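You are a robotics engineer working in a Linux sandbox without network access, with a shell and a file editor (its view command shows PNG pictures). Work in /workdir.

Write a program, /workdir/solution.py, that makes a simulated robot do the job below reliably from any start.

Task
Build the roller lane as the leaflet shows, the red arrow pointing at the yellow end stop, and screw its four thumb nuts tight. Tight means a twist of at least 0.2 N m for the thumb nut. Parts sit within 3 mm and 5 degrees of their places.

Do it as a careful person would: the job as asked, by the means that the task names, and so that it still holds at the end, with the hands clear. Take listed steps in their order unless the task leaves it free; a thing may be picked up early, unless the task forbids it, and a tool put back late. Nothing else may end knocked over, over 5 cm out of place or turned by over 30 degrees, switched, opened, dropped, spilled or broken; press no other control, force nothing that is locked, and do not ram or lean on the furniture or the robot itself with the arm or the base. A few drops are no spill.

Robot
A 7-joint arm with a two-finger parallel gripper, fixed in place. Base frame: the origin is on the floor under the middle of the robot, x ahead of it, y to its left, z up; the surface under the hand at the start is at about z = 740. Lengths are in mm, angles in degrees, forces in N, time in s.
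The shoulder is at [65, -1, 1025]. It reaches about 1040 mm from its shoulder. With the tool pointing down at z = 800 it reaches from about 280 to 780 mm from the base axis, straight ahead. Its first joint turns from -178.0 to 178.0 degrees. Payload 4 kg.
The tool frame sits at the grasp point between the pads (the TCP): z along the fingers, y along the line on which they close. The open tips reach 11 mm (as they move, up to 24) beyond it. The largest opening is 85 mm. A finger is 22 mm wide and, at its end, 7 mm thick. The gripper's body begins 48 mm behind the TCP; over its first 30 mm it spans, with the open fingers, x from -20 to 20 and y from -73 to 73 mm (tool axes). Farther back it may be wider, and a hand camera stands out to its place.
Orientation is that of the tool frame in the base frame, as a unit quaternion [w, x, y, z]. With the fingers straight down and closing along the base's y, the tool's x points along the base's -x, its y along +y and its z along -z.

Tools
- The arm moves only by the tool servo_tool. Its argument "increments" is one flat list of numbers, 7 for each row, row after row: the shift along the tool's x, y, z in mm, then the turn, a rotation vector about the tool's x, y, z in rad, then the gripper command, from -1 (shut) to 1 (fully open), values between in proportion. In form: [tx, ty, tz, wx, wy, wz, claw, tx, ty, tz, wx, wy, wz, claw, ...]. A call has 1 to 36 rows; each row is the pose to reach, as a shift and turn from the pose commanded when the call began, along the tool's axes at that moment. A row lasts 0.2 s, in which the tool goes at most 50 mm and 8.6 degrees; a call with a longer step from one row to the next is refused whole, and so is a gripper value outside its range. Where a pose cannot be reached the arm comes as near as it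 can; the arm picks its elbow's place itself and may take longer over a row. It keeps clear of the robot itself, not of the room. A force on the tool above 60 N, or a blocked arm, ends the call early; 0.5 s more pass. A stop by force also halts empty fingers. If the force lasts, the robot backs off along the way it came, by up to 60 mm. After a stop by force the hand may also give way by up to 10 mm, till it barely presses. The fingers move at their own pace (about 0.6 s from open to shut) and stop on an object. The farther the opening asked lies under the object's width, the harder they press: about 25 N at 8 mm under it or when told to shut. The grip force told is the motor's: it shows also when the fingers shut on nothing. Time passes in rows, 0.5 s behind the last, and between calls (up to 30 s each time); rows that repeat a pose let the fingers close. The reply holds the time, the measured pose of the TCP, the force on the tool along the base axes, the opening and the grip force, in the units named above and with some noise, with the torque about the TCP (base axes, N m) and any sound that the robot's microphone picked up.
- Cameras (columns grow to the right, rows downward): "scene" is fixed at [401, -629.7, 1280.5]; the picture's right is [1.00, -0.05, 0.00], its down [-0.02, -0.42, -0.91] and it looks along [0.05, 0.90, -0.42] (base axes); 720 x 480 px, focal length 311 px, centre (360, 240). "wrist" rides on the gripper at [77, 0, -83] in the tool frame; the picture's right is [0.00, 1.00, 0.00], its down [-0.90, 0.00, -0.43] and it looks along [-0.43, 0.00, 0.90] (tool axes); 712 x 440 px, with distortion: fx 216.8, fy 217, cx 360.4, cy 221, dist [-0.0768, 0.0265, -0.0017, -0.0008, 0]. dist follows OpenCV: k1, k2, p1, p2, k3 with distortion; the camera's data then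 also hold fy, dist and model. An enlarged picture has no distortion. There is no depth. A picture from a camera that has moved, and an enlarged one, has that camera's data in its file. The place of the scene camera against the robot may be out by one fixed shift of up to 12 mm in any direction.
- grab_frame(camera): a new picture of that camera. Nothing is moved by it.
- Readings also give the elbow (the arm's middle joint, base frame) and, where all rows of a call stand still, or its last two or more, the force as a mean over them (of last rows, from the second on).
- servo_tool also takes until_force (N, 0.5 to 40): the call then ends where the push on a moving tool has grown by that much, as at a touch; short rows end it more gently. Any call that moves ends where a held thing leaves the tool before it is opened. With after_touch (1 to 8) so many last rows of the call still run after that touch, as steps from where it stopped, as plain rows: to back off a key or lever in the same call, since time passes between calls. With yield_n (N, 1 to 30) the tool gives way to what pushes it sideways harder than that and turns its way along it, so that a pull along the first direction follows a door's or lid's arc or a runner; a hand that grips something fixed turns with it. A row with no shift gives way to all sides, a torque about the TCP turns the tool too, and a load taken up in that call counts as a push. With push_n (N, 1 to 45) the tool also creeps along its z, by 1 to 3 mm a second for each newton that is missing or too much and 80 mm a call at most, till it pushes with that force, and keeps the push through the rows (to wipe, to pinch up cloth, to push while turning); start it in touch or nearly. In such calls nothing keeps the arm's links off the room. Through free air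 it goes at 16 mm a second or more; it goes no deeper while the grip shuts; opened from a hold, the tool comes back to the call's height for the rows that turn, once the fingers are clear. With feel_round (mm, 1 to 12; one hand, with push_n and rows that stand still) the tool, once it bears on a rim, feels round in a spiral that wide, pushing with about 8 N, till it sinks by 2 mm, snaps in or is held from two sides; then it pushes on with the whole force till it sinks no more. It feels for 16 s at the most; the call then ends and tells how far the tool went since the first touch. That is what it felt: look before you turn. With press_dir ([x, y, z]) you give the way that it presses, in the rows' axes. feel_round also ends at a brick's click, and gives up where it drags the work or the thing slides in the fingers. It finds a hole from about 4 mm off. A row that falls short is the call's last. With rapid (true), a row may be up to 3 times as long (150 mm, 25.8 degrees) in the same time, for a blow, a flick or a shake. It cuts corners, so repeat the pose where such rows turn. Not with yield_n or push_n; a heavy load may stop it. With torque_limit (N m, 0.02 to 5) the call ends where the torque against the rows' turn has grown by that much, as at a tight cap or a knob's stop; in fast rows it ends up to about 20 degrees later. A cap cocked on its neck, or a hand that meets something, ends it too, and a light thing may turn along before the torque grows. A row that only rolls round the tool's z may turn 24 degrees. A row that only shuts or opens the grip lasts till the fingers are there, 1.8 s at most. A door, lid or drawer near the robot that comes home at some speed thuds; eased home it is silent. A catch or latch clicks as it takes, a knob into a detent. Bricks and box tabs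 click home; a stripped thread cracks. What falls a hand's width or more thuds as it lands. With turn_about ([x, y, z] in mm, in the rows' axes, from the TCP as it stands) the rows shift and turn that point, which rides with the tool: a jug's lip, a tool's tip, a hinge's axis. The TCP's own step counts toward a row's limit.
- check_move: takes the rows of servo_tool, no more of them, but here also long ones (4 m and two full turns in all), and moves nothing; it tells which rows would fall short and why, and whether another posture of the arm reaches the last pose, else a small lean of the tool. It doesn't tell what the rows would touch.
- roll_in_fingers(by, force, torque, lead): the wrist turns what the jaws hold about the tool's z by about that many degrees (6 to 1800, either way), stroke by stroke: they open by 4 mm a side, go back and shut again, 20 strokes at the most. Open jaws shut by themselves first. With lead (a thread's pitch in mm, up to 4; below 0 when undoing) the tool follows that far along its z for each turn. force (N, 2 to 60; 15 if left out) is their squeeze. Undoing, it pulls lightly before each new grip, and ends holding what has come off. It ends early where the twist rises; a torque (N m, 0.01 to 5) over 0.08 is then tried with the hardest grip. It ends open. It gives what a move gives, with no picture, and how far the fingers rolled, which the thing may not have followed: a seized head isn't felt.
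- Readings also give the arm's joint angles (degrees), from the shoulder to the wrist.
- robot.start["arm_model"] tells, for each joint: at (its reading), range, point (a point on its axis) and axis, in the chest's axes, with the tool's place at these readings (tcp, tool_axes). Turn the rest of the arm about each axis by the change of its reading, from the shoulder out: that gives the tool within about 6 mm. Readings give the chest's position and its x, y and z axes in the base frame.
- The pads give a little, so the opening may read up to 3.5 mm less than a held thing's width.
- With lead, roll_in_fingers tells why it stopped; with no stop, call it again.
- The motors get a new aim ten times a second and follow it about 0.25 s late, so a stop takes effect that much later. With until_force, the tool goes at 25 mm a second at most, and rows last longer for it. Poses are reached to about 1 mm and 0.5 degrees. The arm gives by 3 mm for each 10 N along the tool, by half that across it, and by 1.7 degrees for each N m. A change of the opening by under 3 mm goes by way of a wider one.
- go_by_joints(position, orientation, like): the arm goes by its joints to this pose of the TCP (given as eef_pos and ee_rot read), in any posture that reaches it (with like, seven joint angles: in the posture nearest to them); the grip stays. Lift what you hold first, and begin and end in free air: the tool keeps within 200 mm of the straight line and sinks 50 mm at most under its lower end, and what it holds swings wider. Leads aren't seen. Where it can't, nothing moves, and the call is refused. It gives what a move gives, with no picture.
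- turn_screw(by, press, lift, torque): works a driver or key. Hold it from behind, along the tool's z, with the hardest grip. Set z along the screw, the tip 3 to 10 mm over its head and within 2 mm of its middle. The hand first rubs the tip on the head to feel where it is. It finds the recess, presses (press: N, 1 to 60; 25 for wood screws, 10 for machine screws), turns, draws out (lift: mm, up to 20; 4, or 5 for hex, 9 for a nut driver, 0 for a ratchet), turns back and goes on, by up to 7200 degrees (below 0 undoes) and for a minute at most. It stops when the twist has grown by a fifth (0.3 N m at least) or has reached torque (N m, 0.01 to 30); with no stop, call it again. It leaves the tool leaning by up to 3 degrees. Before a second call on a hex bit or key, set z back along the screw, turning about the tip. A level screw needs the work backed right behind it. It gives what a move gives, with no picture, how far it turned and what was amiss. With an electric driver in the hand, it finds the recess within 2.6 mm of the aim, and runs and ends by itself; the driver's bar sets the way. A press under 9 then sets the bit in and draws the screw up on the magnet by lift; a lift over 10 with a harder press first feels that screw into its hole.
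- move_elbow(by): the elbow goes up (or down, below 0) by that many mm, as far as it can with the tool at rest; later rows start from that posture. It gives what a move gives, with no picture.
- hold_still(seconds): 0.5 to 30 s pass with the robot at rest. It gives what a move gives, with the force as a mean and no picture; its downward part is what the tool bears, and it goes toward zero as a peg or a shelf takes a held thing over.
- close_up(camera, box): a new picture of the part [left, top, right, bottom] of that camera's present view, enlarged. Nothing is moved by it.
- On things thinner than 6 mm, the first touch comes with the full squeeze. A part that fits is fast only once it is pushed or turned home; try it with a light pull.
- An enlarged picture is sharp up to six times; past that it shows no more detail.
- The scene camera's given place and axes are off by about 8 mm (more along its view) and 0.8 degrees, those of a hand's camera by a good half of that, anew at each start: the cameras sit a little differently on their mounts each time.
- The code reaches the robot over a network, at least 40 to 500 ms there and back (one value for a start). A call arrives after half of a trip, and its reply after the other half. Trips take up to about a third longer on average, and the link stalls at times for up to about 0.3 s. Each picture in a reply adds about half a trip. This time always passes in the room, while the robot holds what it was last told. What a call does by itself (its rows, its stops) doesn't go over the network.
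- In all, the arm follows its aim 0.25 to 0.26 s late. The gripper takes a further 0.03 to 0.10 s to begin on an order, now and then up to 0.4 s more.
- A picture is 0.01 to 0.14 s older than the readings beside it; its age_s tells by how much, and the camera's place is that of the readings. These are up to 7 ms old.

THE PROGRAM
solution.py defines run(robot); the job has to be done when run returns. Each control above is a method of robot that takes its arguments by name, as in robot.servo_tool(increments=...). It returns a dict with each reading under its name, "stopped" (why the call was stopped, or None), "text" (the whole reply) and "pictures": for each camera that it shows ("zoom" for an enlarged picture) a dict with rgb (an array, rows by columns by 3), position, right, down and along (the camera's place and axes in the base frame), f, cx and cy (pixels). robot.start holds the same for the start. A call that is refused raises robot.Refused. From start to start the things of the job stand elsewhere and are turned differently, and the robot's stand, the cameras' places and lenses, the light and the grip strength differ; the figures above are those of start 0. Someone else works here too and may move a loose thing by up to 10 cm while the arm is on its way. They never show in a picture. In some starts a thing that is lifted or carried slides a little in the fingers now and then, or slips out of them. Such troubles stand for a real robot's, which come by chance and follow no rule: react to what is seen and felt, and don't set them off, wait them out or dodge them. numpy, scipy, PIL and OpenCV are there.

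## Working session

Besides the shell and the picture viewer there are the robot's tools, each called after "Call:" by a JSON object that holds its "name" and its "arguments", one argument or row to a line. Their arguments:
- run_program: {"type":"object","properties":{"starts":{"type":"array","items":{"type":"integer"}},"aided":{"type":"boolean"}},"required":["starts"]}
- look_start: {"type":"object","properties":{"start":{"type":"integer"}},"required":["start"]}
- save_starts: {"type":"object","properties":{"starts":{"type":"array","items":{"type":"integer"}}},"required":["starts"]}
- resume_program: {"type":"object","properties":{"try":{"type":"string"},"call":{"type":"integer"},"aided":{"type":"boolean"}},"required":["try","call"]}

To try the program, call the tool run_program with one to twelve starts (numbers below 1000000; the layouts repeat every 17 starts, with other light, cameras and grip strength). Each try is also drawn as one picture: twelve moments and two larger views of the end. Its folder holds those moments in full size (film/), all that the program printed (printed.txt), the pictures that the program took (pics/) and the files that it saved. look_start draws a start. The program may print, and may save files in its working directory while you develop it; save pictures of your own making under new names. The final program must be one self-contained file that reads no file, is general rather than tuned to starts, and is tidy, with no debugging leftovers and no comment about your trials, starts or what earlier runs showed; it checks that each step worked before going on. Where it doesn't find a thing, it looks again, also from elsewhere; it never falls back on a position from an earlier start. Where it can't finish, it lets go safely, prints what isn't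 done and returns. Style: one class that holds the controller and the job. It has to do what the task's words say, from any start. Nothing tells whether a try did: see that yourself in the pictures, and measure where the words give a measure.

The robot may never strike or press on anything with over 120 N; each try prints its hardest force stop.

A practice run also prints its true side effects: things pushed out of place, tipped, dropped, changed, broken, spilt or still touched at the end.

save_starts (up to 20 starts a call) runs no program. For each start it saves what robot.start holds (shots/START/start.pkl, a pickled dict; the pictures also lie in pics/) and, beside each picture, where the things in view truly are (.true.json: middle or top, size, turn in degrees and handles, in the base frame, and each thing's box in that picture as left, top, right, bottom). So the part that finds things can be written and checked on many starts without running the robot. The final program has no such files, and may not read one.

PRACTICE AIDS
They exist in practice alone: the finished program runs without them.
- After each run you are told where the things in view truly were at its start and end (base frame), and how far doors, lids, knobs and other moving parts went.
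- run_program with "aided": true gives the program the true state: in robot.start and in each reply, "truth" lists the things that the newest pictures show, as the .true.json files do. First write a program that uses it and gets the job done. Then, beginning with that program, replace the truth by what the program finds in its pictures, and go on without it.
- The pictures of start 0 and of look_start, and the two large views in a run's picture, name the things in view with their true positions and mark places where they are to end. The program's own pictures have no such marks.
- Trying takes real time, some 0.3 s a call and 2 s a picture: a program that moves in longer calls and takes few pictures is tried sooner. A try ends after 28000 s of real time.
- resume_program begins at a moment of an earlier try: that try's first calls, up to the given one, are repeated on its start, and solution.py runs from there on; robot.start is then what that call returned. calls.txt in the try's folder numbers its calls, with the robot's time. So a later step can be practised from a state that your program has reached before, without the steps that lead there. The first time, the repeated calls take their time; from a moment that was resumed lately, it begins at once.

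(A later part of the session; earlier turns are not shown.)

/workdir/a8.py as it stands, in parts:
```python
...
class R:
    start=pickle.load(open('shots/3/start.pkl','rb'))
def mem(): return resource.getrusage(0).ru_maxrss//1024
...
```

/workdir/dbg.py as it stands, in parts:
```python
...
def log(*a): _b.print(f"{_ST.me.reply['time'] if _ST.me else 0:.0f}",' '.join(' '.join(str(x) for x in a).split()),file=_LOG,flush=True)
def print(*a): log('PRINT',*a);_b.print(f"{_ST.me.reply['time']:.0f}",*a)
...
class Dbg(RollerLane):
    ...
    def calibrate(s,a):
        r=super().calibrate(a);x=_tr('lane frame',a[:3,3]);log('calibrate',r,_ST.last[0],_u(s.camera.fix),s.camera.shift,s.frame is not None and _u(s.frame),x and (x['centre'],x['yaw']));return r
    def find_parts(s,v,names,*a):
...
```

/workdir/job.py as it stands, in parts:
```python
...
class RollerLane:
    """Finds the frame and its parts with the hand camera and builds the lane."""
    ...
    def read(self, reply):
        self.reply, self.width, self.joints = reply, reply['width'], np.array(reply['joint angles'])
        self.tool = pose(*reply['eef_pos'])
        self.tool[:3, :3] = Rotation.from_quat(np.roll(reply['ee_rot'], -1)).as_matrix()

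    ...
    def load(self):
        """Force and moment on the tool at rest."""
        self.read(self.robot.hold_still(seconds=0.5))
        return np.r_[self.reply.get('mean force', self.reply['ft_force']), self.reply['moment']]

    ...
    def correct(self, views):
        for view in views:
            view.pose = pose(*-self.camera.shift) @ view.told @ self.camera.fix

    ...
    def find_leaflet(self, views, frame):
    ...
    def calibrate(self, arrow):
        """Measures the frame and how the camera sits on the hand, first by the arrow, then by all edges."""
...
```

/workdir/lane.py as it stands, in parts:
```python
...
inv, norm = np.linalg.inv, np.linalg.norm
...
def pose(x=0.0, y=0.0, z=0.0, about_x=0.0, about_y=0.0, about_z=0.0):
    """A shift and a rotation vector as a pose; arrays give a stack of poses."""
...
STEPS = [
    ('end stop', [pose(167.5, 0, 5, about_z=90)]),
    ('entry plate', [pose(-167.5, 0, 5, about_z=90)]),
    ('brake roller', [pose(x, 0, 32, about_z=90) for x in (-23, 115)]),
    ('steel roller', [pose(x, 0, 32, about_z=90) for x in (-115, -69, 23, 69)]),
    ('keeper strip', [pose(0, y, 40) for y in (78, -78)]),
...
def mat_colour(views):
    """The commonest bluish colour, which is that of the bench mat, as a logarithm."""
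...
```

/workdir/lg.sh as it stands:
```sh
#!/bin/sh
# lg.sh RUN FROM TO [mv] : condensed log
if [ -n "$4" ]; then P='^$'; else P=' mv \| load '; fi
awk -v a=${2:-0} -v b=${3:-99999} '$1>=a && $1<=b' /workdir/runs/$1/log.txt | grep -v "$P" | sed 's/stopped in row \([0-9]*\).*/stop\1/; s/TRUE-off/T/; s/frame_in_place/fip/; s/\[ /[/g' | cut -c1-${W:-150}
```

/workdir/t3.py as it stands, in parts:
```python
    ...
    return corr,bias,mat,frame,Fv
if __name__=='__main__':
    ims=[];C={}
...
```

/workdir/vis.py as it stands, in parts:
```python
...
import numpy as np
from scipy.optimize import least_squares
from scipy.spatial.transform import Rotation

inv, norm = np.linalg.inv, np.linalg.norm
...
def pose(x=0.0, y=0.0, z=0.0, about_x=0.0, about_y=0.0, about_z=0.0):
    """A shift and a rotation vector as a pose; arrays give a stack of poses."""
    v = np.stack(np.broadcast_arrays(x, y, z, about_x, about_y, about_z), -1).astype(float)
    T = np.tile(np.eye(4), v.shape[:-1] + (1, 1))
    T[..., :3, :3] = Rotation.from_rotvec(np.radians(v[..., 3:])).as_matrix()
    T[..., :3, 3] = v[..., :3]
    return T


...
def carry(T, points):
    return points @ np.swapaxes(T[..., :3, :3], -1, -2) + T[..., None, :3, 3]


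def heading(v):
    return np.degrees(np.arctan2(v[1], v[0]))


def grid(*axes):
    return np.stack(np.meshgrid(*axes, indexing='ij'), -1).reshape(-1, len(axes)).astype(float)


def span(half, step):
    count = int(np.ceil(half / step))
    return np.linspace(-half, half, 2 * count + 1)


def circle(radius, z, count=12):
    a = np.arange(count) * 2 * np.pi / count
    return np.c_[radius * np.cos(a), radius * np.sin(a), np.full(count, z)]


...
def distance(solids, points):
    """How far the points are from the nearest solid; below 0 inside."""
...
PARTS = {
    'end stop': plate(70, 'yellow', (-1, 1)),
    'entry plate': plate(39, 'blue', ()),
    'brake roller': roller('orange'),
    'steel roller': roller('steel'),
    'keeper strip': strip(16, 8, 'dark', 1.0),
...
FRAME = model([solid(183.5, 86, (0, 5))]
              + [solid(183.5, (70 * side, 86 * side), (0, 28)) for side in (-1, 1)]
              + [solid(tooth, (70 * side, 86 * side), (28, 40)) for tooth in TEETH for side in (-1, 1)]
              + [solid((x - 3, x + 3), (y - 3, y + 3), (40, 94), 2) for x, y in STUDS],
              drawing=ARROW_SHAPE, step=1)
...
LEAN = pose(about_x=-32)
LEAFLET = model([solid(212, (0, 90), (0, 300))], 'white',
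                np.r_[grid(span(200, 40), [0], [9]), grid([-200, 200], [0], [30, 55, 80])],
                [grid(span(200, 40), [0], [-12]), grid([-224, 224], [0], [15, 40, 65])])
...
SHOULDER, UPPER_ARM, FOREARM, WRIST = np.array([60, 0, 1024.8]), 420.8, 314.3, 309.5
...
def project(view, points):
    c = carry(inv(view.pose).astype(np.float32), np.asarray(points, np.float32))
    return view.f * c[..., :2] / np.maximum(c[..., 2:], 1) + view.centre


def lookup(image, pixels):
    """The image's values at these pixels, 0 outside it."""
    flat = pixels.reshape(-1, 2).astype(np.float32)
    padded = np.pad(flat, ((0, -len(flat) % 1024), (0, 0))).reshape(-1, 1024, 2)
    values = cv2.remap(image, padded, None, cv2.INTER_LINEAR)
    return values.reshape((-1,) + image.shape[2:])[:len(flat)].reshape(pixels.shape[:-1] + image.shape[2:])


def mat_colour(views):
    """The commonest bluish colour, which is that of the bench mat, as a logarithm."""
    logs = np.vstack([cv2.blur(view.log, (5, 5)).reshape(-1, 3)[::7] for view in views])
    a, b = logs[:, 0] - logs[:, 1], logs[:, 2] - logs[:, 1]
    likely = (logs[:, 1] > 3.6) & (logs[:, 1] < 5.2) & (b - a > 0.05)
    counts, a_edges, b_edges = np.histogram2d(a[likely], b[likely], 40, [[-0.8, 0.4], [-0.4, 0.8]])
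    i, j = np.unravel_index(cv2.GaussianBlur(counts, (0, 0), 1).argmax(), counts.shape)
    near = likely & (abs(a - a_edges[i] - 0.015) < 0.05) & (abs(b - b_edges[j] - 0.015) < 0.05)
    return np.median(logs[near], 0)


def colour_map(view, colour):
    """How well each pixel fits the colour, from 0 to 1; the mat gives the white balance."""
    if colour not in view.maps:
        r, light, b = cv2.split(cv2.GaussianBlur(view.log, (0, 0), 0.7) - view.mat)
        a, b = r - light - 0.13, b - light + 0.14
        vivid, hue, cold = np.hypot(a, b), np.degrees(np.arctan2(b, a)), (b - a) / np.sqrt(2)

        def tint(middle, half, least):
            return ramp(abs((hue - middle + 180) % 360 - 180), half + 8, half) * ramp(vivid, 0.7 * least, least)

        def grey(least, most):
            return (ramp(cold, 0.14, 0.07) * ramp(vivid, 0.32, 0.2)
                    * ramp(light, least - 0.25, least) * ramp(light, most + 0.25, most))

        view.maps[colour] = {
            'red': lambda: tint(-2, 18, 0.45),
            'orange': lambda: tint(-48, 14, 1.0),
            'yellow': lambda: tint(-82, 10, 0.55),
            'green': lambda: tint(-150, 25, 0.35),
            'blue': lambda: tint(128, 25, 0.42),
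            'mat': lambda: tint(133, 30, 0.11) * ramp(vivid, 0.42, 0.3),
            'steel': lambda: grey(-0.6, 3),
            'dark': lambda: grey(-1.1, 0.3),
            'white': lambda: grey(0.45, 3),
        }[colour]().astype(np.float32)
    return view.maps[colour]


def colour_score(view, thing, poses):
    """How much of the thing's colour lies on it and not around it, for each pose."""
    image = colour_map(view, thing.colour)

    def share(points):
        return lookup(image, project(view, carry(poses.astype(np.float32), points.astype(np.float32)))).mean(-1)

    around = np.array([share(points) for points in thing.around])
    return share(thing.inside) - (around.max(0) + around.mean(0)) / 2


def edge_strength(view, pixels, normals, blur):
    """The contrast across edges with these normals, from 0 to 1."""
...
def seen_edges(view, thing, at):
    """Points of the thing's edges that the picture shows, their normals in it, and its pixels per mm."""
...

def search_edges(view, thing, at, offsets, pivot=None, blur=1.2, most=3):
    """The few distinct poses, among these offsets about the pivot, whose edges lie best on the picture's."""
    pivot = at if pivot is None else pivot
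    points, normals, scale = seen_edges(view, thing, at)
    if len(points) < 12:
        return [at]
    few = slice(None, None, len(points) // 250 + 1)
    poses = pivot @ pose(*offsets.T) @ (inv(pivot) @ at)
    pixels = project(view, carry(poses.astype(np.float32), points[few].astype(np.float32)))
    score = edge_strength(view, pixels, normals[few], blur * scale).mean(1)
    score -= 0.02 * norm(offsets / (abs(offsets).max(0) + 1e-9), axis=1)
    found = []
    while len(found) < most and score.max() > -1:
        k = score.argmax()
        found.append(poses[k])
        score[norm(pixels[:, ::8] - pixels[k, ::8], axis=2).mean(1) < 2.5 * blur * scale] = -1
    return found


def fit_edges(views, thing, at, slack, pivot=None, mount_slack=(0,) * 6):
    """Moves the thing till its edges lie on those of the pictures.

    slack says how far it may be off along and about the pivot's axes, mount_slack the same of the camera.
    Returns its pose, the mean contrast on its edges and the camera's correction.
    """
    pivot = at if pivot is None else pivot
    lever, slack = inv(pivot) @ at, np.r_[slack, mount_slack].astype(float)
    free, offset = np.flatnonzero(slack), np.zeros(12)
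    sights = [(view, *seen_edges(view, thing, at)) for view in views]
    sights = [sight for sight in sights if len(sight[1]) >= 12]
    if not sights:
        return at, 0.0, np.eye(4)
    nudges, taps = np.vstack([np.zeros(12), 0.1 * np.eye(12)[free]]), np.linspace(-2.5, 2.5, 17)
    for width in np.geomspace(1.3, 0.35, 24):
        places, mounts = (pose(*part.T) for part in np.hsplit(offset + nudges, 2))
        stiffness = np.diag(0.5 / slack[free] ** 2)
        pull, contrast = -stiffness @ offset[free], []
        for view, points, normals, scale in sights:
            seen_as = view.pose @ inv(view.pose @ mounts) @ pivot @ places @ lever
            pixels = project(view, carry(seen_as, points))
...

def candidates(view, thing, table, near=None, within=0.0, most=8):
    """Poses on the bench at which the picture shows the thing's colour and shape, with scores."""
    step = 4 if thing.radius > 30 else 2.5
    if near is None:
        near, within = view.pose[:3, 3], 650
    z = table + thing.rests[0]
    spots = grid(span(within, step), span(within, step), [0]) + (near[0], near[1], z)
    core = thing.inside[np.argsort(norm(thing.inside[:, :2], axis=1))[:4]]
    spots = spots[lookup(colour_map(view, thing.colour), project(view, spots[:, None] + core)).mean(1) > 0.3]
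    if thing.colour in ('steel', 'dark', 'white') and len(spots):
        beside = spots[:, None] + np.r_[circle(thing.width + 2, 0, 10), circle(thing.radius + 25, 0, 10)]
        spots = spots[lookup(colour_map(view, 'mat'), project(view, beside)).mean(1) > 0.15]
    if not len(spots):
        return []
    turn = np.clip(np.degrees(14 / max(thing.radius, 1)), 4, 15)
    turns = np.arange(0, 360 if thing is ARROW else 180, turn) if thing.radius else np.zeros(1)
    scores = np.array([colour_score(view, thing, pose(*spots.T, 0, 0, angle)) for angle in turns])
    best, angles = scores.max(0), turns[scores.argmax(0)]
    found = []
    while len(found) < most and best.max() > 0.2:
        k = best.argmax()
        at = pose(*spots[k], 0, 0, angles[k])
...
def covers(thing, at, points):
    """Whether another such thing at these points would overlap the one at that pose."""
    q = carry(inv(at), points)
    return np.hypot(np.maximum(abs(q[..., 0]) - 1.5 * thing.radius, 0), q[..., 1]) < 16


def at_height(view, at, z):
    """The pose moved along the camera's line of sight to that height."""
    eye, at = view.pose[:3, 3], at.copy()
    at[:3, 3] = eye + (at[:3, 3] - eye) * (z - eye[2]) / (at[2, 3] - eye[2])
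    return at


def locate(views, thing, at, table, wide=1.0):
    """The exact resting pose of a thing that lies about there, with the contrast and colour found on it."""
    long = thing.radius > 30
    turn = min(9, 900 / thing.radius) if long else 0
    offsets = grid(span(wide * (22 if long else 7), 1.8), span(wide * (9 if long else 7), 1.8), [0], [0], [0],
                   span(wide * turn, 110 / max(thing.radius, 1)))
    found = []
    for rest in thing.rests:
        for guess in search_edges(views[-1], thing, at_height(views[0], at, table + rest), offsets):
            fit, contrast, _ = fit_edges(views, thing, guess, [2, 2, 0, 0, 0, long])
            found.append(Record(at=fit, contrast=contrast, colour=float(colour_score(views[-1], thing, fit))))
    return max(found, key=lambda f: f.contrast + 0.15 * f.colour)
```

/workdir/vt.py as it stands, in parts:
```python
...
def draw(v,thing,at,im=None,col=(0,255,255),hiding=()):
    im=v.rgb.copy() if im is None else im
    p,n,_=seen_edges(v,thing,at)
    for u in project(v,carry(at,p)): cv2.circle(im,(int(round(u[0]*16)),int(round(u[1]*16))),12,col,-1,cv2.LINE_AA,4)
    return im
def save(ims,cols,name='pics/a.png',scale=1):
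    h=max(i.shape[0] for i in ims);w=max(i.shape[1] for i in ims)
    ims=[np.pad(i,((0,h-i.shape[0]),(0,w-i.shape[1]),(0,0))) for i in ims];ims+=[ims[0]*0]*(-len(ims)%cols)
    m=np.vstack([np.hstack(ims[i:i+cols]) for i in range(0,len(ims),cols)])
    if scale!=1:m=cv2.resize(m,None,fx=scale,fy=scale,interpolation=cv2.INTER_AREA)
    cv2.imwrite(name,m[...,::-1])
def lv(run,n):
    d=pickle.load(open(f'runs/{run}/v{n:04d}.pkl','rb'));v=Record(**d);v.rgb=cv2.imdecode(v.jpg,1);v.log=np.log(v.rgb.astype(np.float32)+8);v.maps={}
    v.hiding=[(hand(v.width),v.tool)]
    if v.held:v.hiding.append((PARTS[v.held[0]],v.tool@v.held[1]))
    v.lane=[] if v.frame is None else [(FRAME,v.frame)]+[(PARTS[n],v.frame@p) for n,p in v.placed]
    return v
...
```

View /workdir/pics/a.png

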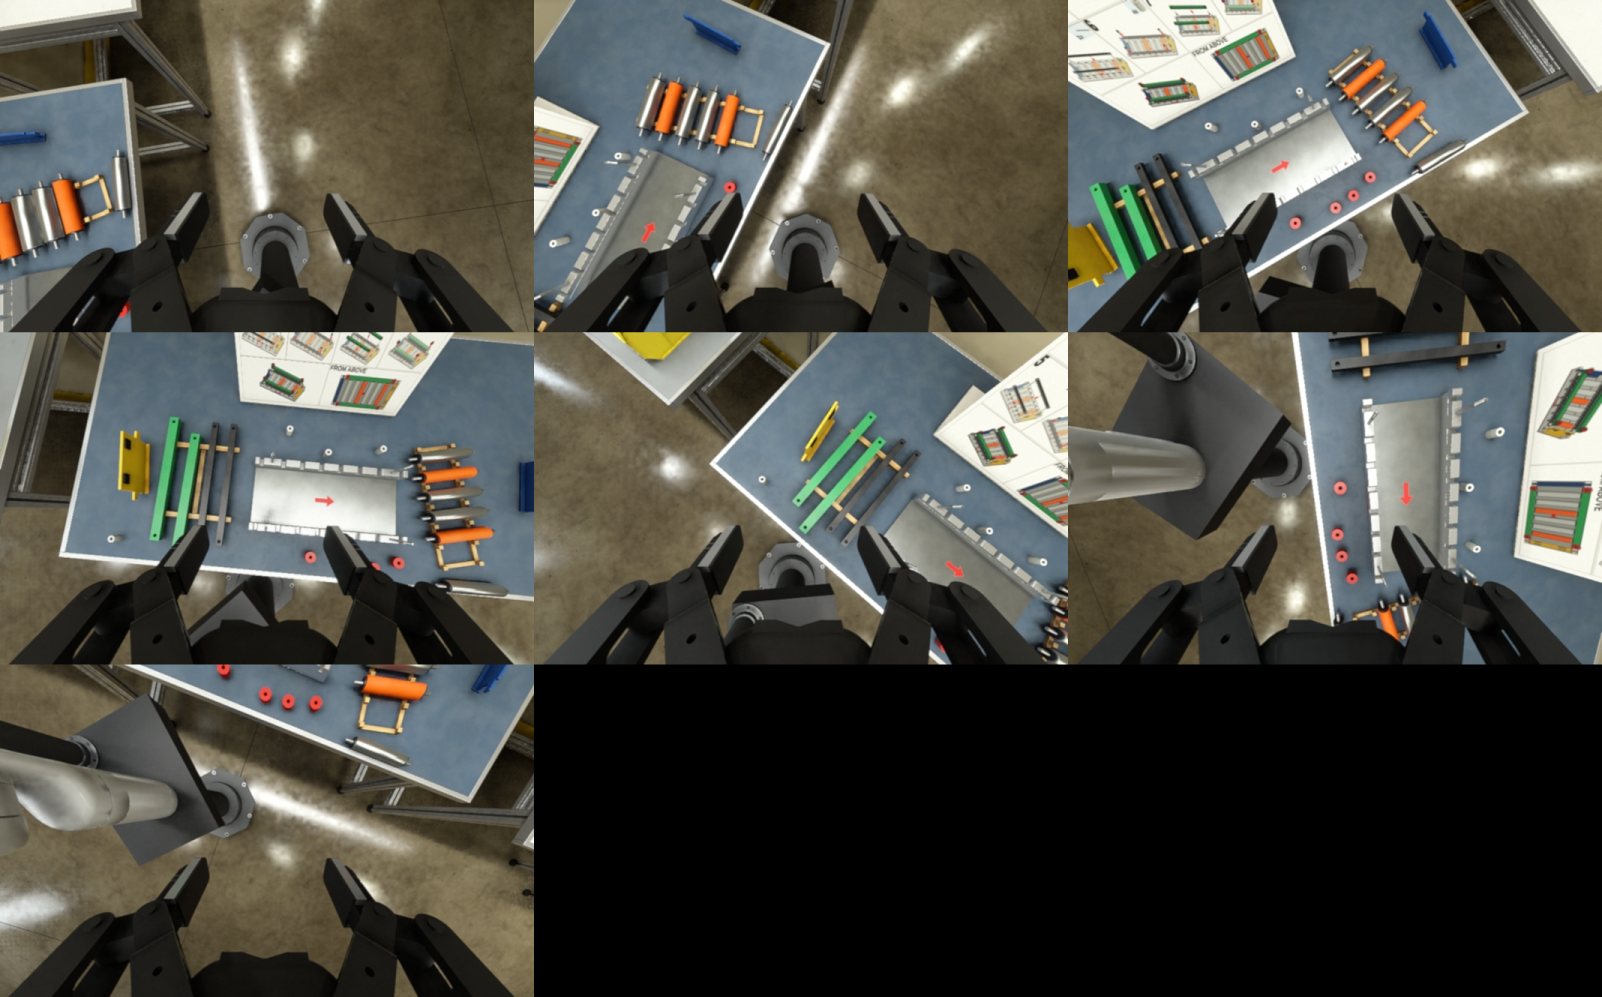

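```bash
cd /workdir && cp vis.py vis_v2.py && cp job.py job_v2.py && cat > b2.py <<'E'
# cache survey data + calibration + truth for all runs
from lane import *
import pickle,sys,glob,os,vt
class R:
    start=pickle.load(open('shots/3/start.pkl','rb'))
os.makedirs('cache',exist_ok=True)
for r in sorted(x[5:] for x in glob.glob('runs/01[01]_*')):
    I=vt.ids(r);vs=[vt.lv(r,i) for i in I[:28]]
    n=15 if r.startswith('010') else 21
    if len(vs)<n+6: print(r,len(vs));continue
    me=RollerLane(R);me.mat=mat_colour(vs[:n])
    for v in vs: v.mat=me.mat
    me.correct(vs)
    T={}
    for v in vs[:n+6]:
        t=v.truth;t=t['things'] if isinstance(t,dict) else t
        for x in t:
            L=T.setdefault(x['name'],[])
            if not any(norm(np.subtract(x['centre'],y['centre']))<5 for y in L):L.append(x)
    f=T['lane frame'][0];arrow=pose(*f['centre'][:2],740,about_z=f['yaw'])
    me.frame_views=lambda *a:vs[n:n+6]
    ok=me.calibrate(arrow);me.correct(vs);me.find_leaflet(vs[:n],me.frame)
    pickle.dump(dict(n=n,ids=I[:n],frame=me.frame,table=me.table,leaflet=me.leaflet,fix=me.camera.fix,shift=me.camera.shift,mat=me.mat,truth=T),open(f'cache/{r}.pkl','wb'))
    print(r,ok,{k[:3]:len(x) for k,x in T.items()},flush=True)
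E
time python b2.py; for r in 010_start1 010_start2 011_start8 011_start13; do W=125 ./lg.sh $r | grep -A1 -e 'PICK e' -e 'seen [0-9]' | grep 'seen [0-9]' | head -12; done
```

```text
010_start1 True {'lan': 1, 'ste': 4, 'bra': 2, 'end': 1, 'ent': 1, 'spa': 4, 'kee': 2, 'gui': 1}
010_start2 True {'lan': 1, 'ste': 4, 'bra': 2, 'end': 1, 'ent': 1, 'spa': 4, 'kee': 2, 'gui': 1}
010_start3 True {'lan': 1, 'ste': 4, 'bra': 2, 'end': 1, 'ent': 1, 'spa': 4, 'kee': 2, 'gui': 1}
011_start0 True {'lan': 1, 'ste': 4, 'bra': 2, 'end': 1, 'ent': 1, 'spa': 4, 'kee': 2, 'gui': 1}
011_start10 True {'lan': 1, 'ste': 4, 'bra': 2, 'end': 1, 'ent': 1, 'spa': 4, 'kee': 2, 'gui': 1}
011_start11 True {'lan': 1, 'ste': 4, 'bra': 2, 'end': 1, 'ent': 1, 'spa': 4, 'kee': 2, 'gui': 1}
011_start12 True {'lan': 1, 'ste': 4, 'bra': 2, 'end': 1, 'ent': 1, 'spa': 4, 'kee': 2, 'gui': 1}
011_start13 True {'lan': 1, 'ste': 4, 'bra': 2, 'end': 1, 'ent': 1, 'spa': 4, 'kee': 2, 'gui': 1}
011_start14 True {'lan': 1, 'ste': 4, 'bra': 2, 'end': 1, 'ent': 1, 'spa': 4, 'kee': 2, 'gui': 1}
011_start15 True {'lan': 1, 'ste': 4, 'bra': 2, 'end': 1, 'ent': 1, 'spa': 4, 'kee': 2, 'gui': 1}
011_start5 True {'lan': 1, 'ste': 4, 'bra': 2, 'end': 1, 'ent': 1, 'spa': 4, 'kee': 2, 'gui': 1}
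011_start6 True {'lan': 1, 'ste': 4, 'bra': 2, 'end': 1, 'ent': 1, 'spa': 4, 'kee': 2, 'gui': 1}
011_start7 True {'lan': 1, 'ste': 4, 'bra': 2, 'end': 1, 'ent': 1, 'spa': 4, 'kee': 2, 'gui': 1}
011_start8 True {'lan': 1, 'ste': 4, 'bra': 2, 'end': 1, 'ent': 1, 'spa': 4, 'kee': 2, 'gui': 1}
011_start9 True {'lan': 1, 'ste': 4, 'bra': 2, 'end': 1, 'ent': 1, 'spa': 4, 'kee': 2, 'gui': 1}
139 seen 65 True 0.74 [-0.3 0.3 1.2 0. 0.2 0.3] T [-1. -0. 0.4] tilt 0
177 seen 86 True 0.77 [0.9 1.4 -0.4 0. 0.3 0.3] T [0.1 1.2 -0.1] tilt 0
216 seen 108 True 0.73 [1.7 0.8 -2.7 -0. -0.1 0.2] T [0.8 0.6 0.4] tilt 0
252 seen 129 True 0.75 [1.2 0.9 -2.3 0. 0.3 0.1] T [-0.7 0.5 0.4] tilt 0
290 seen 151 True 0.63 [1.6 0.7 -1.3 0. 0.2 0.2] T [-0.2 0.6 0.4] tilt 0
331 seen 174 True 0.66 [0.2 0.8 -0.5 0. 0.6 0.4] T [-0.7 0.6 0.4] tilt 0
370 seen 197 True 0.67 [1.4 1.1 -1.7 0. 0. 0.1] T [0.3 0.6 0.4] tilt 8
458 seen 242 True 0.69 [-1.1 0.5 -0.6 0. 0.9 0.3] T [-2.2 0.5 0.4] tilt 0
545 seen 298 True 0.61 [0.3 -0.1 -0.3 -0. 0.2 -0. ] T [-0.1 -0.4 0.4] tilt 0
716 seen 403 True 0.68 [-0.3 0.2 1.5 -0. -1. 0. ] T [-0.9 -0.8 0.4] tilt 0
773 seen 436 True 0.77 [-0.8 0.2 0. 0. 0. 0. ] T [-0.4 -0. 0.4] tilt 0
830 seen 470 True 0.81 [0. -0.7 -0.2 0. 0. -0. ] T [1. -1.6 0.4] tilt 0
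119 seen 67 True 0.76 [-0.3 0. 0.7 0. -0.3 -0. ] T [-0.2 0.2 0.4] tilt 0
151 seen 89 True 0.78 [0.4 -0.4 -1.8 0. -0.5 0. ] T [0.8 -0.3 -0.1] tilt 0
180 seen 110 True 0.77 [-1.1 -0.6 -3. 0. -0.1 0.1] T [-0.4 -0.2 0.4] tilt 0
211 seen 133 True 0.77 [0.7 -0.6 -2.2 0. -1.7 0. ] T [1.5 0.1 0.4] tilt 0
241 seen 155 True 0.68 [1.3 -0.7 -1.7 0. -0.5 0.1] T [2.1 -0.6 0.4] tilt 0
272 seen 178 True 0.69 [0.4 -0.9 -1.2 0. -0.9 -0. ] T [1.3 -0.9 0.4] tilt 0
303 seen 201 True 0.68 [0.4 -0.2 -2. 0. -0.6 0. ] T [1. 0.1 0.4] tilt 0
379 seen 251 True 0.71 [0.3 -0. -1. -0. -0.7 0.1] T [1.2 -0.4 0.4] tilt 0
450 seen 305 True 0.69 [-0.1 0.1 2.2 0. 1.1 0.1] T [-0.1 0.1 0.4] tilt 0
494 seen 341 True 0.62 [0.8 0.3 0.2 0. 1.9 -0.2] T [1.1 0.3 0.4] tilt 0
540 seen 374 True 0.72 [0.3 0.3 -0.4 0. 0. -0. ] T [0.3 1. 0.4] tilt 0
568 seen 395 True 0.82 [0.8 0.4 -0.4 0. 0. -0. ] T [1.4 0.8 0.4] tilt 0
199 seen 71 True 0.76 [2. -0.4 0.4 0. -0.5 0.2] T [1.8 -0.4 0.4] tilt 0
247 seen 92 True 0.80 [0.5 -0.1 -0.4 0. -0.2 0.1] T [0.6 -0.3 -0.1] tilt 0
293 seen 113 True 0.73 [1. -0.6 -1.3 0. -1.3 0.1] T [1.2 -0.7 0.4] tilt 0
340 seen 135 True 0.71 [-0.7 0.1 -2.5 0. -0.5 0.1] T [-0.3 0.1 0.4] tilt 0
385 seen 156 True 0.69 [1.2 0. -0.2 0. -1.2 0.1] T [2. -0.1 0.4] tilt 0
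430 seen 177 True 0.68 [1.5 0.1 -1. 0. -0.6 0.1] T [1.9 0.7 0.4] tilt 0
476 seen 199 True 0.66 [2. 0.5 -0.7 0. -0.8 0. ] T [2.6 0. 0.4] tilt 0
522 seen 220 True 0.69 [0.2 0.3 -3.1 0. -0.3 -0.1] T [-1. 0.1 0.4] tilt 0
610 seen 258 True 0.76 [0.4 0.3 0.6 0. 0.4 0. ] T [-0.2 -0.3 0.4] tilt 0
690 seen 291 True 0.69 [0.3 0.5 -0.1 0. 0.2 0.2] T [0.3 -0.5 0.4] tilt 0
771 seen 328 True 0.75 [0.4 0.1 1.3 0. 0. 0. ] T [-0. -0.2 0.4] tilt 0
827 seen 352 True 0.76 [0.3 0.1 1.4 0. 0. 0. ] T [0.4 -0.1 0.4] tilt 0
102 seen 72 True 0.78 [0.6 -0.1 0.7 0. -0.3 0. ] T [0.6 0.1 0.4] tilt 0
225 seen 131 True 0.79 [0.3 0.4 -0.6 0. -0.3 0.4] T [1.3 0.5 -0.1] tilt 0
263 seen 154 True 0.77 [-0.6 -0.1 -2.6 0. -0.2 0.3] T [0.4 -0. 0.4] tilt 0
297 seen 175 True 0.75 [-1.2 -1.1 -2.6 0. -0.4 0. ] T [0.5 -0.7 0.4] tilt 0
340 seen 203 True 0.69 [-0.8 -0.1 -1.6 0. -0.6 -0.1] T [-0.2 -0. 0.4] tilt 0
377 seen 227 True 0.72 [-0.5 -0.8 -1.5 0. -0.6 0.1] T [0.8 -0.8 0.4] tilt 0
414 seen 250 True 0.70 [0.9 -1. -1. 0. -0.8 0.1] T [1.4 -0.8 0.4] tilt 0
454 seen 276 True 0.74 [1.2 0.2 -1.3 0. -0.6 -0.1] T [1.7 0.6 0.4] tilt 0
529 seen 317 True 0.74 [0. 0.1 1.9 0. -1. -0.2] T [-0.1 0.6 0.4] tilt 0
585 seen 348 True 0.65 [-0.5 -0.3 -0.2 -0. -0.2 -0.2] T [-0.7 -0.5 0.4] tilt 0
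636 seen 380 True 0.73 [-0.1 0.2 1.3 0. 0. 0. ] T [-0.7 0.2 0.4] tilt 0
674 seen 404 True 0.76 [0.9 0.6 1.2 0. 0. 0. ] T [0.7 1.2 0.4] tilt 0
real	0m45.139s
user	0m43.396s
sys	0m0.498s
```

```bash
cd /workdir && python - <<'E'
s=open('vis.py').read()
def rep(a,b,cnt=1):
    global s
    assert s.count(a)>=1,a
    s=s.replace(a,b)
rep('''from scipy.optimize import least_squares
''','''from scipy.spatial import ConvexHull
''')
rep('''    v = np.stack(np.broadcast_arrays(x, y, z, about_x, about_y, about_z), -1).astype(float)
    T = np.tile(np.eye(4), v.shape[:-1] + (1, 1))
    T[..., :3, :3] = Rotation.from_rotvec(np.radians(v[..., 3:])).as_matrix()
    T[..., :3, 3] = v[..., :3]
''','''    shift, turn = (np.stack(np.broadcast_arrays(*v), -1) for v in ((x, y, z), (about_x, about_y, about_z)))
    T = np.tile(np.eye(4), (shift + turn).shape[:-1] + (1, 1))
    T[..., :3, :3] = Rotation.from_rotvec(np.radians(turn, dtype=float)).as_matrix()
    T[..., :3, 3] = shift
''')
rep('''def mat_colour(views):''','''def cut_out(view, points):
    """The part of the picture around the points."""
    pixels = project(view, points)
    low = np.clip(pixels.min(0) - 16, 0, view.size - 16).astype(int)
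    high = np.clip(pixels.max(0) + 16, low + 16, view.size).astype(int)
    return Record(**vars(view) | dict(rgb=view.rgb[low[1]:high[1], low[0]:high[0]], size=high - low,
                                      centre=view.centre - low.astype(np.float32), maps={}))


def logarithm(view):
    return np.log(view.rgb.astype(np.float32) + 8)


def mat_colour(views):''')
rep("cv2.blur(view.log, (5, 5)).reshape(-1, 3)[::7]","cv2.blur(logarithm(view), (5, 5)).reshape(-1, 3)[::23].copy()")
rep("cv2.GaussianBlur(view.log, (0, 0), 0.7)","cv2.GaussianBlur(logarithm(view), (0, 0), 0.7)")
rep("    return np.median(logs[near], 0)\n","    return np.median(logs[near], 0)\n")
rep('''def colour_score(view''','''def find_bench(views, table):
    """The bench's outline as half planes, from the largest stretch of mat in the pictures."""
    spots = grid(span(1200, 10), span(1200, 10), [table])
    mat = np.max([lookup(colour_map(view, 'mat'), project(view, spots)) for view in views], 0) > 0.6
    mat = cv2.morphologyEx(mat.reshape(241, 241).astype(np.uint8), cv2.MORPH_OPEN, np.ones((4, 4)))
    _, patches = cv2.connectedComponents(cv2.dilate(mat, np.ones((9, 9))))
    patches = (patches * mat).ravel()
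    if not patches.any():
        return np.array([[0, 0, -100.0]])
    return ConvexHull(spots[patches == np.bincount(patches)[1:].argmax() + 1, :2]).equations


def off_bench(bench, spots):
    """How far the spots lie outside the bench; below 0 on it."""
    return (spots[..., :2] @ bench[:, :2].T + bench[:, 2]).max(-1)


def colour_score(view''')
rep('''def candidates(view, thing, table, near=None, within=0.0, most=8):
    """Poses on the bench at which the picture shows the thing's colour and shape, with scores."""
    step = 4 if thing.radius > 30 else 2.5
    if near is None:
        near, within = view.pose[:3, 3], 650
    z = table + thing.rests[0]
    spots = grid(span(within, step), span(within, step), [0]) + (near[0], near[1], z)
    core = thing.inside[np.argsort(norm(thing.inside[:, :2], axis=1))[:4]]
    spots = spots[lookup(colour_map(view, thing.colour), project(view, spots[:, None] + core)).mean(1) > 0.3]
    if thing.colour in ('steel', 'dark', 'white') and len(spots):
        beside = spots[:, None] + np.r_[circle(thing.width + 2, 0, 10), circle(thing.radius + 25, 0, 10)]
        spots = spots[lookup(colour_map(view, 'mat'), project(view, beside)).mean(1) > 0.15]
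    if not len(spots):
''','''def pitch_of(thing):
    """The step at which places are tried for the thing."""
    return 4 if thing.radius > 30 else 2.5


def candidates(view, thing, spots, most=8):
    """Poses near these spots at which the picture shows the thing's colour and shape, with scores."""
    step = pitch_of(thing)
    core = thing.inside[np.argsort(norm(thing.inside[:, :2], axis=1))[:4]].astype(np.float32)
    spots = spots[lookup(colour_map(view, thing.colour), project(view, spots[:, None] + core)).mean(1) > 0.3]
    if not len(spots):
''')
open('vis.py','w').write(s)
E
cat > b3.py <<'E'
from vt import *
def load(r):
    c=Record(**pickle.load(open(f'cache/{r}.pkl','rb')))
    c.views=[lv(r,i) for i in c.ids]
    for v in c.views: v.pose=pose(*-c.shift)@v.told@c.fix;v.mat=c.mat;del v.log
    return c
RUNS=sorted(x[6:-4] for x in glob.glob('cache/*.pkl'))
if __name__=='__main__':
  ims=[]
  for r in RUNS:
    c=load(r);t=time.time();b=find_bench(c.views[::3],740)
    g=grid(span(1200,10),span(1200,10));ins=off_bench(b,g)<0
    rect=cv2.minAreaRect(g[ins].astype(np.float32))
    worst=max((off_bench(b,np.array(x['centre'])),n) for n,L in c.truth.items() for x in L)
    k=np.argmax(b[:,:2]@SHOULDER[:2]+b[:,2])
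    print(r,len(b),np.round(rect[0]),np.round(rect[1]),round(rect[2]),'worst',round(worst[0]),worst[1],'near',round(heading(-b[k,:2])),round(b[k,:2]@SHOULDER[:2]+b[k,2]),f'{time.time()-t:.2f}')
E
python b3.py
```

```text
010_start1 10 [620. -35.] [1250.  680.] 90 worst -10 spacer near 0 210 0.06
010_start2 6 [ 625. -190.] [1240.  670.] 90 worst -30 spacer near 0 220 0.06
010_start3 6 [ 625. -140.] [1240.  670.] 90 worst 7 spacer near 0 220 0.05
011_start0 12 [628. 408.] [ 672. 1259.] 45 worst 18 spacer near 45 346 0.08
011_start10 7 [625. -40.] [1240.  670.] 90 worst 7 spacer near 0 220 0.08
011_start11 10 [482. 482.] [ 672. 1259.] 45 worst -38 spacer near 45 297 0.08
011_start12 13 [480. 480.] [ 679. 1259.] 45 worst 1 spacer near 45 290 0.08
011_start13 11 [480. 480.] [ 679. 1259.] 45 worst -6 spacer near 45 290 0.08
011_start14 8 [625. -90.] [1240.  670.] 90 worst -38 spacer near 0 220 0.08
011_start15 7 [625.  10.] [1240.  670.] 90 worst -22 spacer near 0 220 0.07
011_start5 14 [590. 375.] [ 686. 1266.] 45 worst 6 steel roller near 45 293 0.08
011_start6 13 [588. 512.] [ 679. 1266.] 45 worst 9 spacer near 45 392 0.08
011_start7 13 [510. 510.] [ 693. 1273.] 45 worst -17 spacer near 46 327 0.08
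011_start8 13 [518. 442.] [ 679. 1266.] 45 worst -20 spacer near 44 293 0.08
011_start9 11 [ 620. -135.] [1250.  680.] 90 worst -14 spacer near 0 210 0.08
```

```bash
cd /workdir && python - <<'E'
s=open('vis.py').read()
def rep(a,b,cnt=1):
    global s
    assert s.count(a)>=1,a
    s=s.replace(a,b)
a=s.index('def search_edges(');b=s.index('def fit_edges(')
s=s[:a]+'''def sights_of(views, thing, at):
    """The pictures that show some of the thing, each with the edges it shows."""
    sights = [(view, *seen_edges(view, thing, at)) for view in views]
    return [sight for sight in sights if len(sight[1]) >= 12]


def search_edges(views, thing, at, offsets, pivot=None, blur=1.2, most=3):
    """The few distinct poses, among these offsets about the pivot, whose edges lie best on the pictures'."""
    pivot = at if pivot is None else pivot
    poses = pivot @ pose(*offsets.T) @ (inv(pivot) @ at)
    sights = sights_of(views, thing, at)
    if not sights:
        return [at]
    score, marks = -0.02 * norm(offsets / (abs(offsets).max(0) + 1e-9), axis=1), []
    for view, points, normals, scale in sights:
        few = slice(None, None, len(points) // 200 + 1)
        pixels = project(view, carry(poses.astype(np.float32), points[few].astype(np.float32)))
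        score += edge_strength(view, pixels, normals[few].astype(np.float32), blur * scale).mean(1) / len(sights)
        marks.append(pixels[:, ::8] / scale)
    marks, found = np.hstack(marks), []
    while len(found) < most and score.max() > -1:
        k = score.argmax()
        found.append(poses[k])
        score[norm(marks - marks[k], axis=2).mean(1) < 2.5 * blur] = -1
    return found


'''+s[b:]
rep('''    sights = [(view, *seen_edges(view, thing, at)) for view in views]
    sights = [sight for sight in sights if len(sight[1]) >= 12]
    if not sights:
        return at, 0.0''','''    sights = sights_of(views, thing, at)
    if not sights:
        return at, 0.0''')
a=s.index('def locate(')
s=s[:a]+'''def locate(views, thing, at, table, along, across, turn, blur=1.2):
    """The exact resting pose of a thing that the first picture shows about there, with its contrast and colour.

    A long thing is sought so many mm along and across itself and so many degrees round.
    """
    step, long = 1.5 * blur, bool(thing.radius)
    offsets = grid(span(along if long else across, step), span(across, step), [0], [0], [0],
                   span(turn * long, 60 * step / max(thing.radius, 1)))
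    found = []
    for rest in thing.rests:
        for guess in search_edges(views, thing, at_height(views[0], at, table + rest), offsets, blur=blur, most=2):
            fit, contrast, _ = fit_edges(views, thing, guess, [2, 2, 0, 0, 0, long])
            colour = float(np.mean([colour_score(view, thing, fit) for view in views]))
            found.append(Record(at=fit, contrast=contrast, colour=colour, score=contrast + 0.15 * colour))
    return max(found, key=lambda f: f.score)


def corners_of(thing, margin):
    return np.vstack([middle + (half + (margin, margin, 0)) * grid(*[(-1, 1)] * 3)
                      for middle, half, _ in thing.solids])


def hidden(camera, thing, at, things):
    """The share of the thing that those others hide from a camera at that pose."""
    points = carry(at, thing.inside)[:, None]
    rays = points + np.linspace(0, 0.9, 56)[:, None] * (camera[:3, 3] - points)
    blocked = np.zeros(len(points), bool)
    for other, where in things:
        blocked |= distance(other.solids, carry(inv(where), rays)).min(1) < 2
    return blocked.mean()


def witnesses(views, thing, at, count):
    """The pictures that show the whole thing best, each taken from another place."""
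    def sharpness(view):
        return view.f / norm(view.pose[:3, 3] - at[:3, 3]) ** 1.5

    chosen = []
    for view in sorted(views, key=sharpness, reverse=True):
        pixels = project(view, carry(at, thing.inside))
        if (len(chosen) < count and all(view.tool is not other.tool for other in chosen)
                and ((pixels > 0) & (pixels < view.size)).all() and hidden(view.pose, thing, at, view.hiding) < 0.15):
            chosen.append(view)
    return chosen
'''
open('vis.py','w').write(s)
E
cat > b4.py <<'E'
from b3 import *
import resource
def bench_spots(bench,step,z):
    coarse=grid(span(1200,20),span(1200,20),[z]);coarse=coarse[off_bench(bench,coarse)<30]
    fine=np.arange(-10,10,step)
    return (coarse[:,None]+grid(fine,fine,[0])).reshape(-1,3).astype(np.float32)
def mid(thing,at):
    lo=np.min([m-h for m,h,_ in thing.solids],0);hi=np.max([m+h for m,h,_ in thing.solids],0);return carry(at,((lo+hi)/2)[None])[0]
def sightings(c,thing,least,wanted):
    spots=bench_spots(c.bench,pitch_of(thing),c.table+thing.rests[0])
    guesses=[]
    for v in c.views:
        guesses+=[(s,at,v) for s,at in candidates(v,thing,spots) if s>least and hidden(v.pose,thing,at,v.hiding)<.5];v.maps.clear()
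    tried,found=[],[]
    for s,at,v in sorted(guesses,key=lambda g:-g[0]):
        if any(covers(thing,f.at,at[None,:3,3])[0] for f in found if f.contrast>.6) or sum(covers(thing,t,at[None,:3,3])[0] for t in tried)>=2:continue
        tried.append(at)
        w=[v]+witnesses([x for x in c.views if x.tool is not v.tool],thing,at,2)
        w=[cut_out(x,carry(at,corners_of(thing,20+thing.radius/2))) for x in w]
        f=locate(w,thing,at,c.table,45 if thing.colour in('steel','dark') else 12,6,4,2);f.first=s;f.n=len(w);found.append(f)
    return found
if __name__=='__main__':
  out={}
  for r in RUNS[int(sys.argv[1])::2]:
    c=load(r);c.bench=find_bench(c.views[::3],c.table);t=time.process_time()
    for i,v in enumerate(c.views): v.tool=c.views[i//3*3].tool;v.hiding+=[(FRAME,c.frame),(LEAFLET,c.leaflet@LEAN)]
    for n,thing in PARTS.items():
        F=sightings(c,thing,.25,0)
        for f in F:
            L=c.truth.get(n,[]);m=mid(thing,f.at)
            f.err=min([norm(m-x['centre']) for x in L],default=999)
        out[r,n]=F
    print(r,f'{time.process_time()-t:.0f}s',resource.getrusage(0).ru_maxrss//1024,flush=True)
  pickle.dump(out,open(f'b4_{sys.argv[1]}.pkl','wb'))
E
export OMP_NUM_THREADS=1 OPENBLAS_NUM_THREADS=1; (python b4.py 0 & python b4.py 1; wait)
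```

```text
010_start2 62s 178
010_start1 81s 183
011_start0 84s 207
010_start3 66s 183
011_start10 91s 220
011_start11 94s 215
011_start12 86s 220
011_start13 86s 215
011_start14 89s 220
011_start15 92s 218
011_start6 82s 218
011_start5 92s 220
Still running in the background as job /tmp/bash_jobs.1000/10156e980224 (pid 9394).
```

```bash
cd /workdir && sleep 100; cat > b5.py <<'E'
from vt import *
out={}
for k in (0,1): out.update(pickle.load(open(f'b4_{k}.pkl','rb')))
for n in PARTS:
    W=len(dict(STEPS)[n]);print('==',n)
    T=[];Fa=[];miss=[]
    for (r,m),F in out.items():
        if m!=n:continue
        F=sorted(F,key=lambda f:-f.score);D=[]
        for f in F:
            if not any(covers(PARTS[n],d.at,f.at[None,:3,3])[0] for d in D):D.append(f)
        good=[f for f in D if f.err<8] if n not in('thumb nut','guide rail') else D[:W]
        T+=[(f.contrast,f.colour,f.first,f.err,r) for f in good];Fa+=[(f.contrast,f.colour,f.first,f.err,r,f.n,f.at[:2,3].round()) for f in D if not any(f is g for g in good)]
        if len(good)<W:miss.append((r,len(good)))
    print(' miss',miss,'n false',len(Fa),'err pct',np.percentile([t[3] for t in T],[50,90,100]))
    print(' low true',[tuple(np.round(t[:3],2).tolist())+(t[4][9:],) for t in sorted(T,key=lambda t:t[0]+.15*t[1])[:5]])
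    print(' top false',[tuple(np.round(t[:4],2).tolist())+(t[4][9:],t[5]) for t in sorted(Fa,key=lambda t:-t[0]-.15*t[1])[:7]])
E
python b5.py
```

```text
== end stop
 miss [] n false 114 err pct [1.17 1.45 2.4 ]
 low true [(0.72, 0.9, 1.0, '1'), (0.72, 0.97, 1.0, '5'), (0.73, 0.89, 1.0, '2'), (0.72, 0.95, 0.89, '6'), (0.74, 1.0, 1.0, '11')]
 top false [(0.42, 0.2, 0.36, 97.77, '6', 2), (0.41, 0.25, 0.32, 1151.78, '8', 1), (0.39, 0.37, 0.47, 96.81, '13', 1), (0.35, 0.48, 0.55, 18.12, '10', 3), (0.34, 0.44, 0.58, 27.04, '0', 2), (0.4, -0.01, 0.36, 159.41, '15', 3), (0.33, 0.43, 0.58, 28.99, '15', 3)]
== entry plate
 miss [] n false 38 err pct [1.08 1.98 2.31]
 low true [(0.56, 0.94, 0.94, '9'), (0.61, 1.0, 1.0, '6'), (0.62, 1.0, 1.0, '0'), (0.62, 1.0, 1.0, '8'), (0.63, 1.0, 1.0, '14')]
 top false [(0.36, 0.46, 0.55, 16.6, '2', 2), (0.31, 0.54, 0.47, 19.36, '6', 3), (0.31, 0.46, 0.48, 21.09, '15', 3), (0.32, 0.37, 0.46, 20.86, '12', 3), (0.31, 0.41, 0.51, 21.92, '13', 3), (0.32, 0.33, 0.51, 50.22, '7', 3), (0.29, 0.4, 0.56, 26.09, '14', 2)]
== brake roller
 miss [] n false 14 err pct [1.26 2.5  7.12]
 low true [(0.63, 0.48, 0.97, '0'), (0.61, 0.64, 0.92, '1'), (0.6, 0.81, 1.0, '5'), (0.65, 0.51, 1.0, '7'), (0.63, 0.66, 0.97, '6')]
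 top false [(0.44, 0.05, 0.3, 49.9, '14', 3), (0.44, -0.03, 0.34, 18.43, '15', 3), (0.39, -0.03, 0.29, 22.68, '7', 3), (0.33, 0.15, 0.28, 68.86, '14', 2), (0.31, 0.18, 0.28, 68.78, '0', 3), (0.27, 0.11, 0.25, 72.45, '2', 2), (0.28, 0.06, 0.28, 78.38, '1', 3)]
== steel roller
 miss [('011_start6', 3)] n false 393 err pct [1.14 1.91 7.03]
 low true [(0.54, 0.04, 0.93, '0'), (0.53, 0.34, 0.95, '11'), (0.55, 0.2, 0.98, '9'), (0.56, 0.26, 0.49, '5'), (0.54, 0.38, 0.9, '1')]
 top false [(0.72, 0.48, 0.86, 372.63, '9', 1), (0.64, 0.61, 0.89, 339.38, '3', 1), (0.53, 0.34, 0.77, 1007.83, '13', 1), (0.53, 0.3, 1.0, 603.87, '5', 2), (0.51, 0.42, 0.76, 1055.79, '11', 1), (0.52, 0.27, 0.51, 196.69, '15', 2), (0.5, 0.38, 0.5, 525.34, '10', 1)]
== keeper strip
 miss [('011_start9', 1)] n false 348 err pct [0.86 1.37 1.74]
 low true [(0.62, 0.86, 1.0, '0'), (0.64, 0.84, 1.0, '0'), (0.63, 0.89, 0.99, '5'), (0.68, 0.69, 0.93, '14'), (0.65, 0.89, 0.93, '9')]
 top false [(0.78, 0.84, 0.86, 13.21, '9', 1), (0.81, -0.01, 0.52, 262.72, '10', 1), (0.78, 0.04, 0.56, 228.36, '2', 1), (0.73, 0.12, 0.61, 283.03, '13', 1), (0.71, 0.22, 0.43, 230.1, '12', 1), (0.71, 0.12, 0.64, 220.36, '8', 1), (0.73, -0.14, 0.42, 303.8, '5', 1)]
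== spacer
 miss [('010_start3', 2), ('011_start7', 3)] n false 487 err pct [0.68 1.24 1.56]
 low true [(0.72, 0.52, 0.64, '1'), (0.72, 0.65, 0.74, '0'), (0.72, 0.7, 0.74, '0'), (0.72, 0.73, 0.93, '5'), (0.77, 0.68, 0.82, '1')]
 top false [(0.69, -0.01, 0.41, 79.52, '13', 1), (0.64, 0.19, 0.47, 100.04, '14', 1), (0.61, -0.05, 0.39, 75.52, '7', 2), (0.55, 0.22, 0.42, 238.28, '15', 1), (0.58, 0.01, 0.47, 144.7, '3', 1), (0.53, 0.07, 0.48, 132.74, '10', 1), (0.48, 0.26, 0.49, 306.8, '6', 2)]
== guide rail
 miss [] n false 34 err pct [ 26.27 110.75 427.76]
 low true [(0.74, 0.53, 1.0, '0'), (0.75, 0.51, 1.0, '6'), (0.74, 0.6, 1.0, '6'), (0.75, 0.59, 1.0, '11'), (0.77, 0.54, 1.0, '0')]
 top false [(0.82, 0.24, 0.31, 487.79, '2', 1), (0.74, 0.16, 0.33, 465.23, '10', 1), (0.69, 0.19, 0.33, 522.93, '13', 1), (0.62, 0.15, 0.32, 24.97, '7', 2), (0.62, 0.01, 0.28, 24.03, '6', 1), (0.58, 0.17, 0.33, 149.06, '6', 1), (0.53, 0.28, 0.31, 645.05, '14', 1)]
== thumb nut
 miss [] n false 135 err pct [999. 999. 999.]
 low true [(0.71, 1.0, 1.0, '14'), (0.76, 1.0, 1.0, '1'), (0.79, 1.0, 1.0, '6'), (0.8, 0.97, 1.0, '11'), (0.8, 1.0, 1.0, '11')]
 top false [(0.43, 0.83, 0.85, 999.0, '11', 1), (0.41, 0.79, 0.8, 999.0, '13', 1), (0.42, 0.75, 0.83, 999.0, '0', 1), (0.4, 0.74, 0.83, 999.0, '1', 1), (0.47, 0.3, 0.29, 999.0, '0', 1), (0.37, 0.76, 0.84, 999.0, '12', 1), (0.39, 0.64, 0.84, 999.0, '3', 1)]
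```

```bash
cd /workdir && cat > b6.py <<'E'
from b3 import *
out={}
for k in (0,1): out.update(pickle.load(open(f'b4_{k}.pkl','rb')))
def show(c,thing,at,k=1,m=70):
    w=witnesses(c.views,thing,at,k) or [max(c.views[::3],key=lambda v:-norm(project(v,at[None,:3,3])[0]-v.centre))];ims=[]
    for v in w:
        v=cut_out(v,carry(at,corners_of(thing,m)));im=draw(v,thing,at);s=300/max(im.shape);ims.append(cv2.resize(im,None,fx=s,fy=s,interpolation=cv2.INTER_CUBIC))
    return ims
def prep(r):
    c=load(r)
    for i,v in enumerate(c.views): v.tool=c.views[i//3*3].tool;v.hiding+=[(FRAME,c.frame),(LEAFLET,c.leaflet@LEAN)]
    return c
if __name__=='__main__':
  ims=[];n='steel roller'
  for r in ['011_start9','010_start3','011_start13','011_start5','011_start11','011_start15']:
    c=prep(r);f=max([f for f in out[r,n] if f.err>30],key=lambda f:f.score);ims+=show(c,PARTS[n],f.at);print(r,f.at[:3,3])
  for r,n in [('011_start6','steel roller'),('010_start3','spacer'),('011_start7','spacer')]:
    c=prep(r)
    for x in c.truth[n]:
        F=[f for f in out[r,n] if norm(f.at[:2,3]-x['centre'][:2])<60]
        print(r,x['centre'],[(round(f.err),round(f.contrast,2),round(f.colour,2),f.n) for f in F])
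        if not any(f.err<8 for f in F): ims+=show(c,PARTS[n],pose(*x['centre'][:2],x['centre'][2]-11*(n=='spacer'),about_z=x['yaw']+90),2,40)
  save(ims,5)
E
python b6.py
```

```text
011_start9 [ 696.59 -118.48  759.45]
010_start3 [ 692.07 -129.43  753.38]
011_start13 [ -7.19 992.51 759.57]
011_start5 [266.07 490.18 759.61]
011_start11 [ -8.06 990.53 759.74]
011_start15 [ 462.9  -162.94  753.71]
011_start6 [705.0, 189.0, 760.0] [(1, 0.53, 0.54, 3), (1, 0.53, 0.54, 3), (1, 0.55, 0.58, 3), (1, 0.55, 0.58, 3), (9, 0.42, 0.36, 3)]
011_start6 [598.0, 82.0, 760.0] [(1, 0.54, 0.65, 3), (1, 0.56, 0.58, 3)]
011_start6 [775.0, 259.0, 760.0] [(9, 0.53, 0.11, 3), (9, 0.53, 0.11, 3)]
011_start6 [669.0, 153.0, 760.0] [(1, 0.53, 0.54, 3), (1, 0.53, 0.54, 3), (1, 0.55, 0.58, 3), (1, 0.55, 0.58, 3), (9, 0.42, 0.36, 3), (42, 0.36, 0.03, 3), (54, 0.38, 0.03, 3)]
010_start3 [273.0, -45.0, 751.0] []
010_start3 [320.0, 171.0, 751.0] [(1, 0.84, 0.88, 2)]
010_start3 [303.0, -1.0, 751.0] []
010_start3 [636.0, -58.0, 751.0] [(1, 0.85, 0.86, 3), (54, 0.4, -0.05, 3), (55, 0.45, 0.11, 1)]
011_start7 [164.0, 413.0, 751.0] [(1, 0.83, 0.73, 2), (1, 0.86, 0.59, 1)]
011_start7 [129.0, 437.0, 751.0] [(1, 0.83, 0.73, 2), (1, 0.86, 0.59, 1), (0, 0.83, 0.63, 2)]
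011_start7 [91.0, 453.0, 751.0] [(1, 0.83, 0.73, 2), (0, 0.83, 0.63, 2), (57, 0.21, 0.19, 2)]
011_start7 [343.0, 592.0, 751.0] []
```

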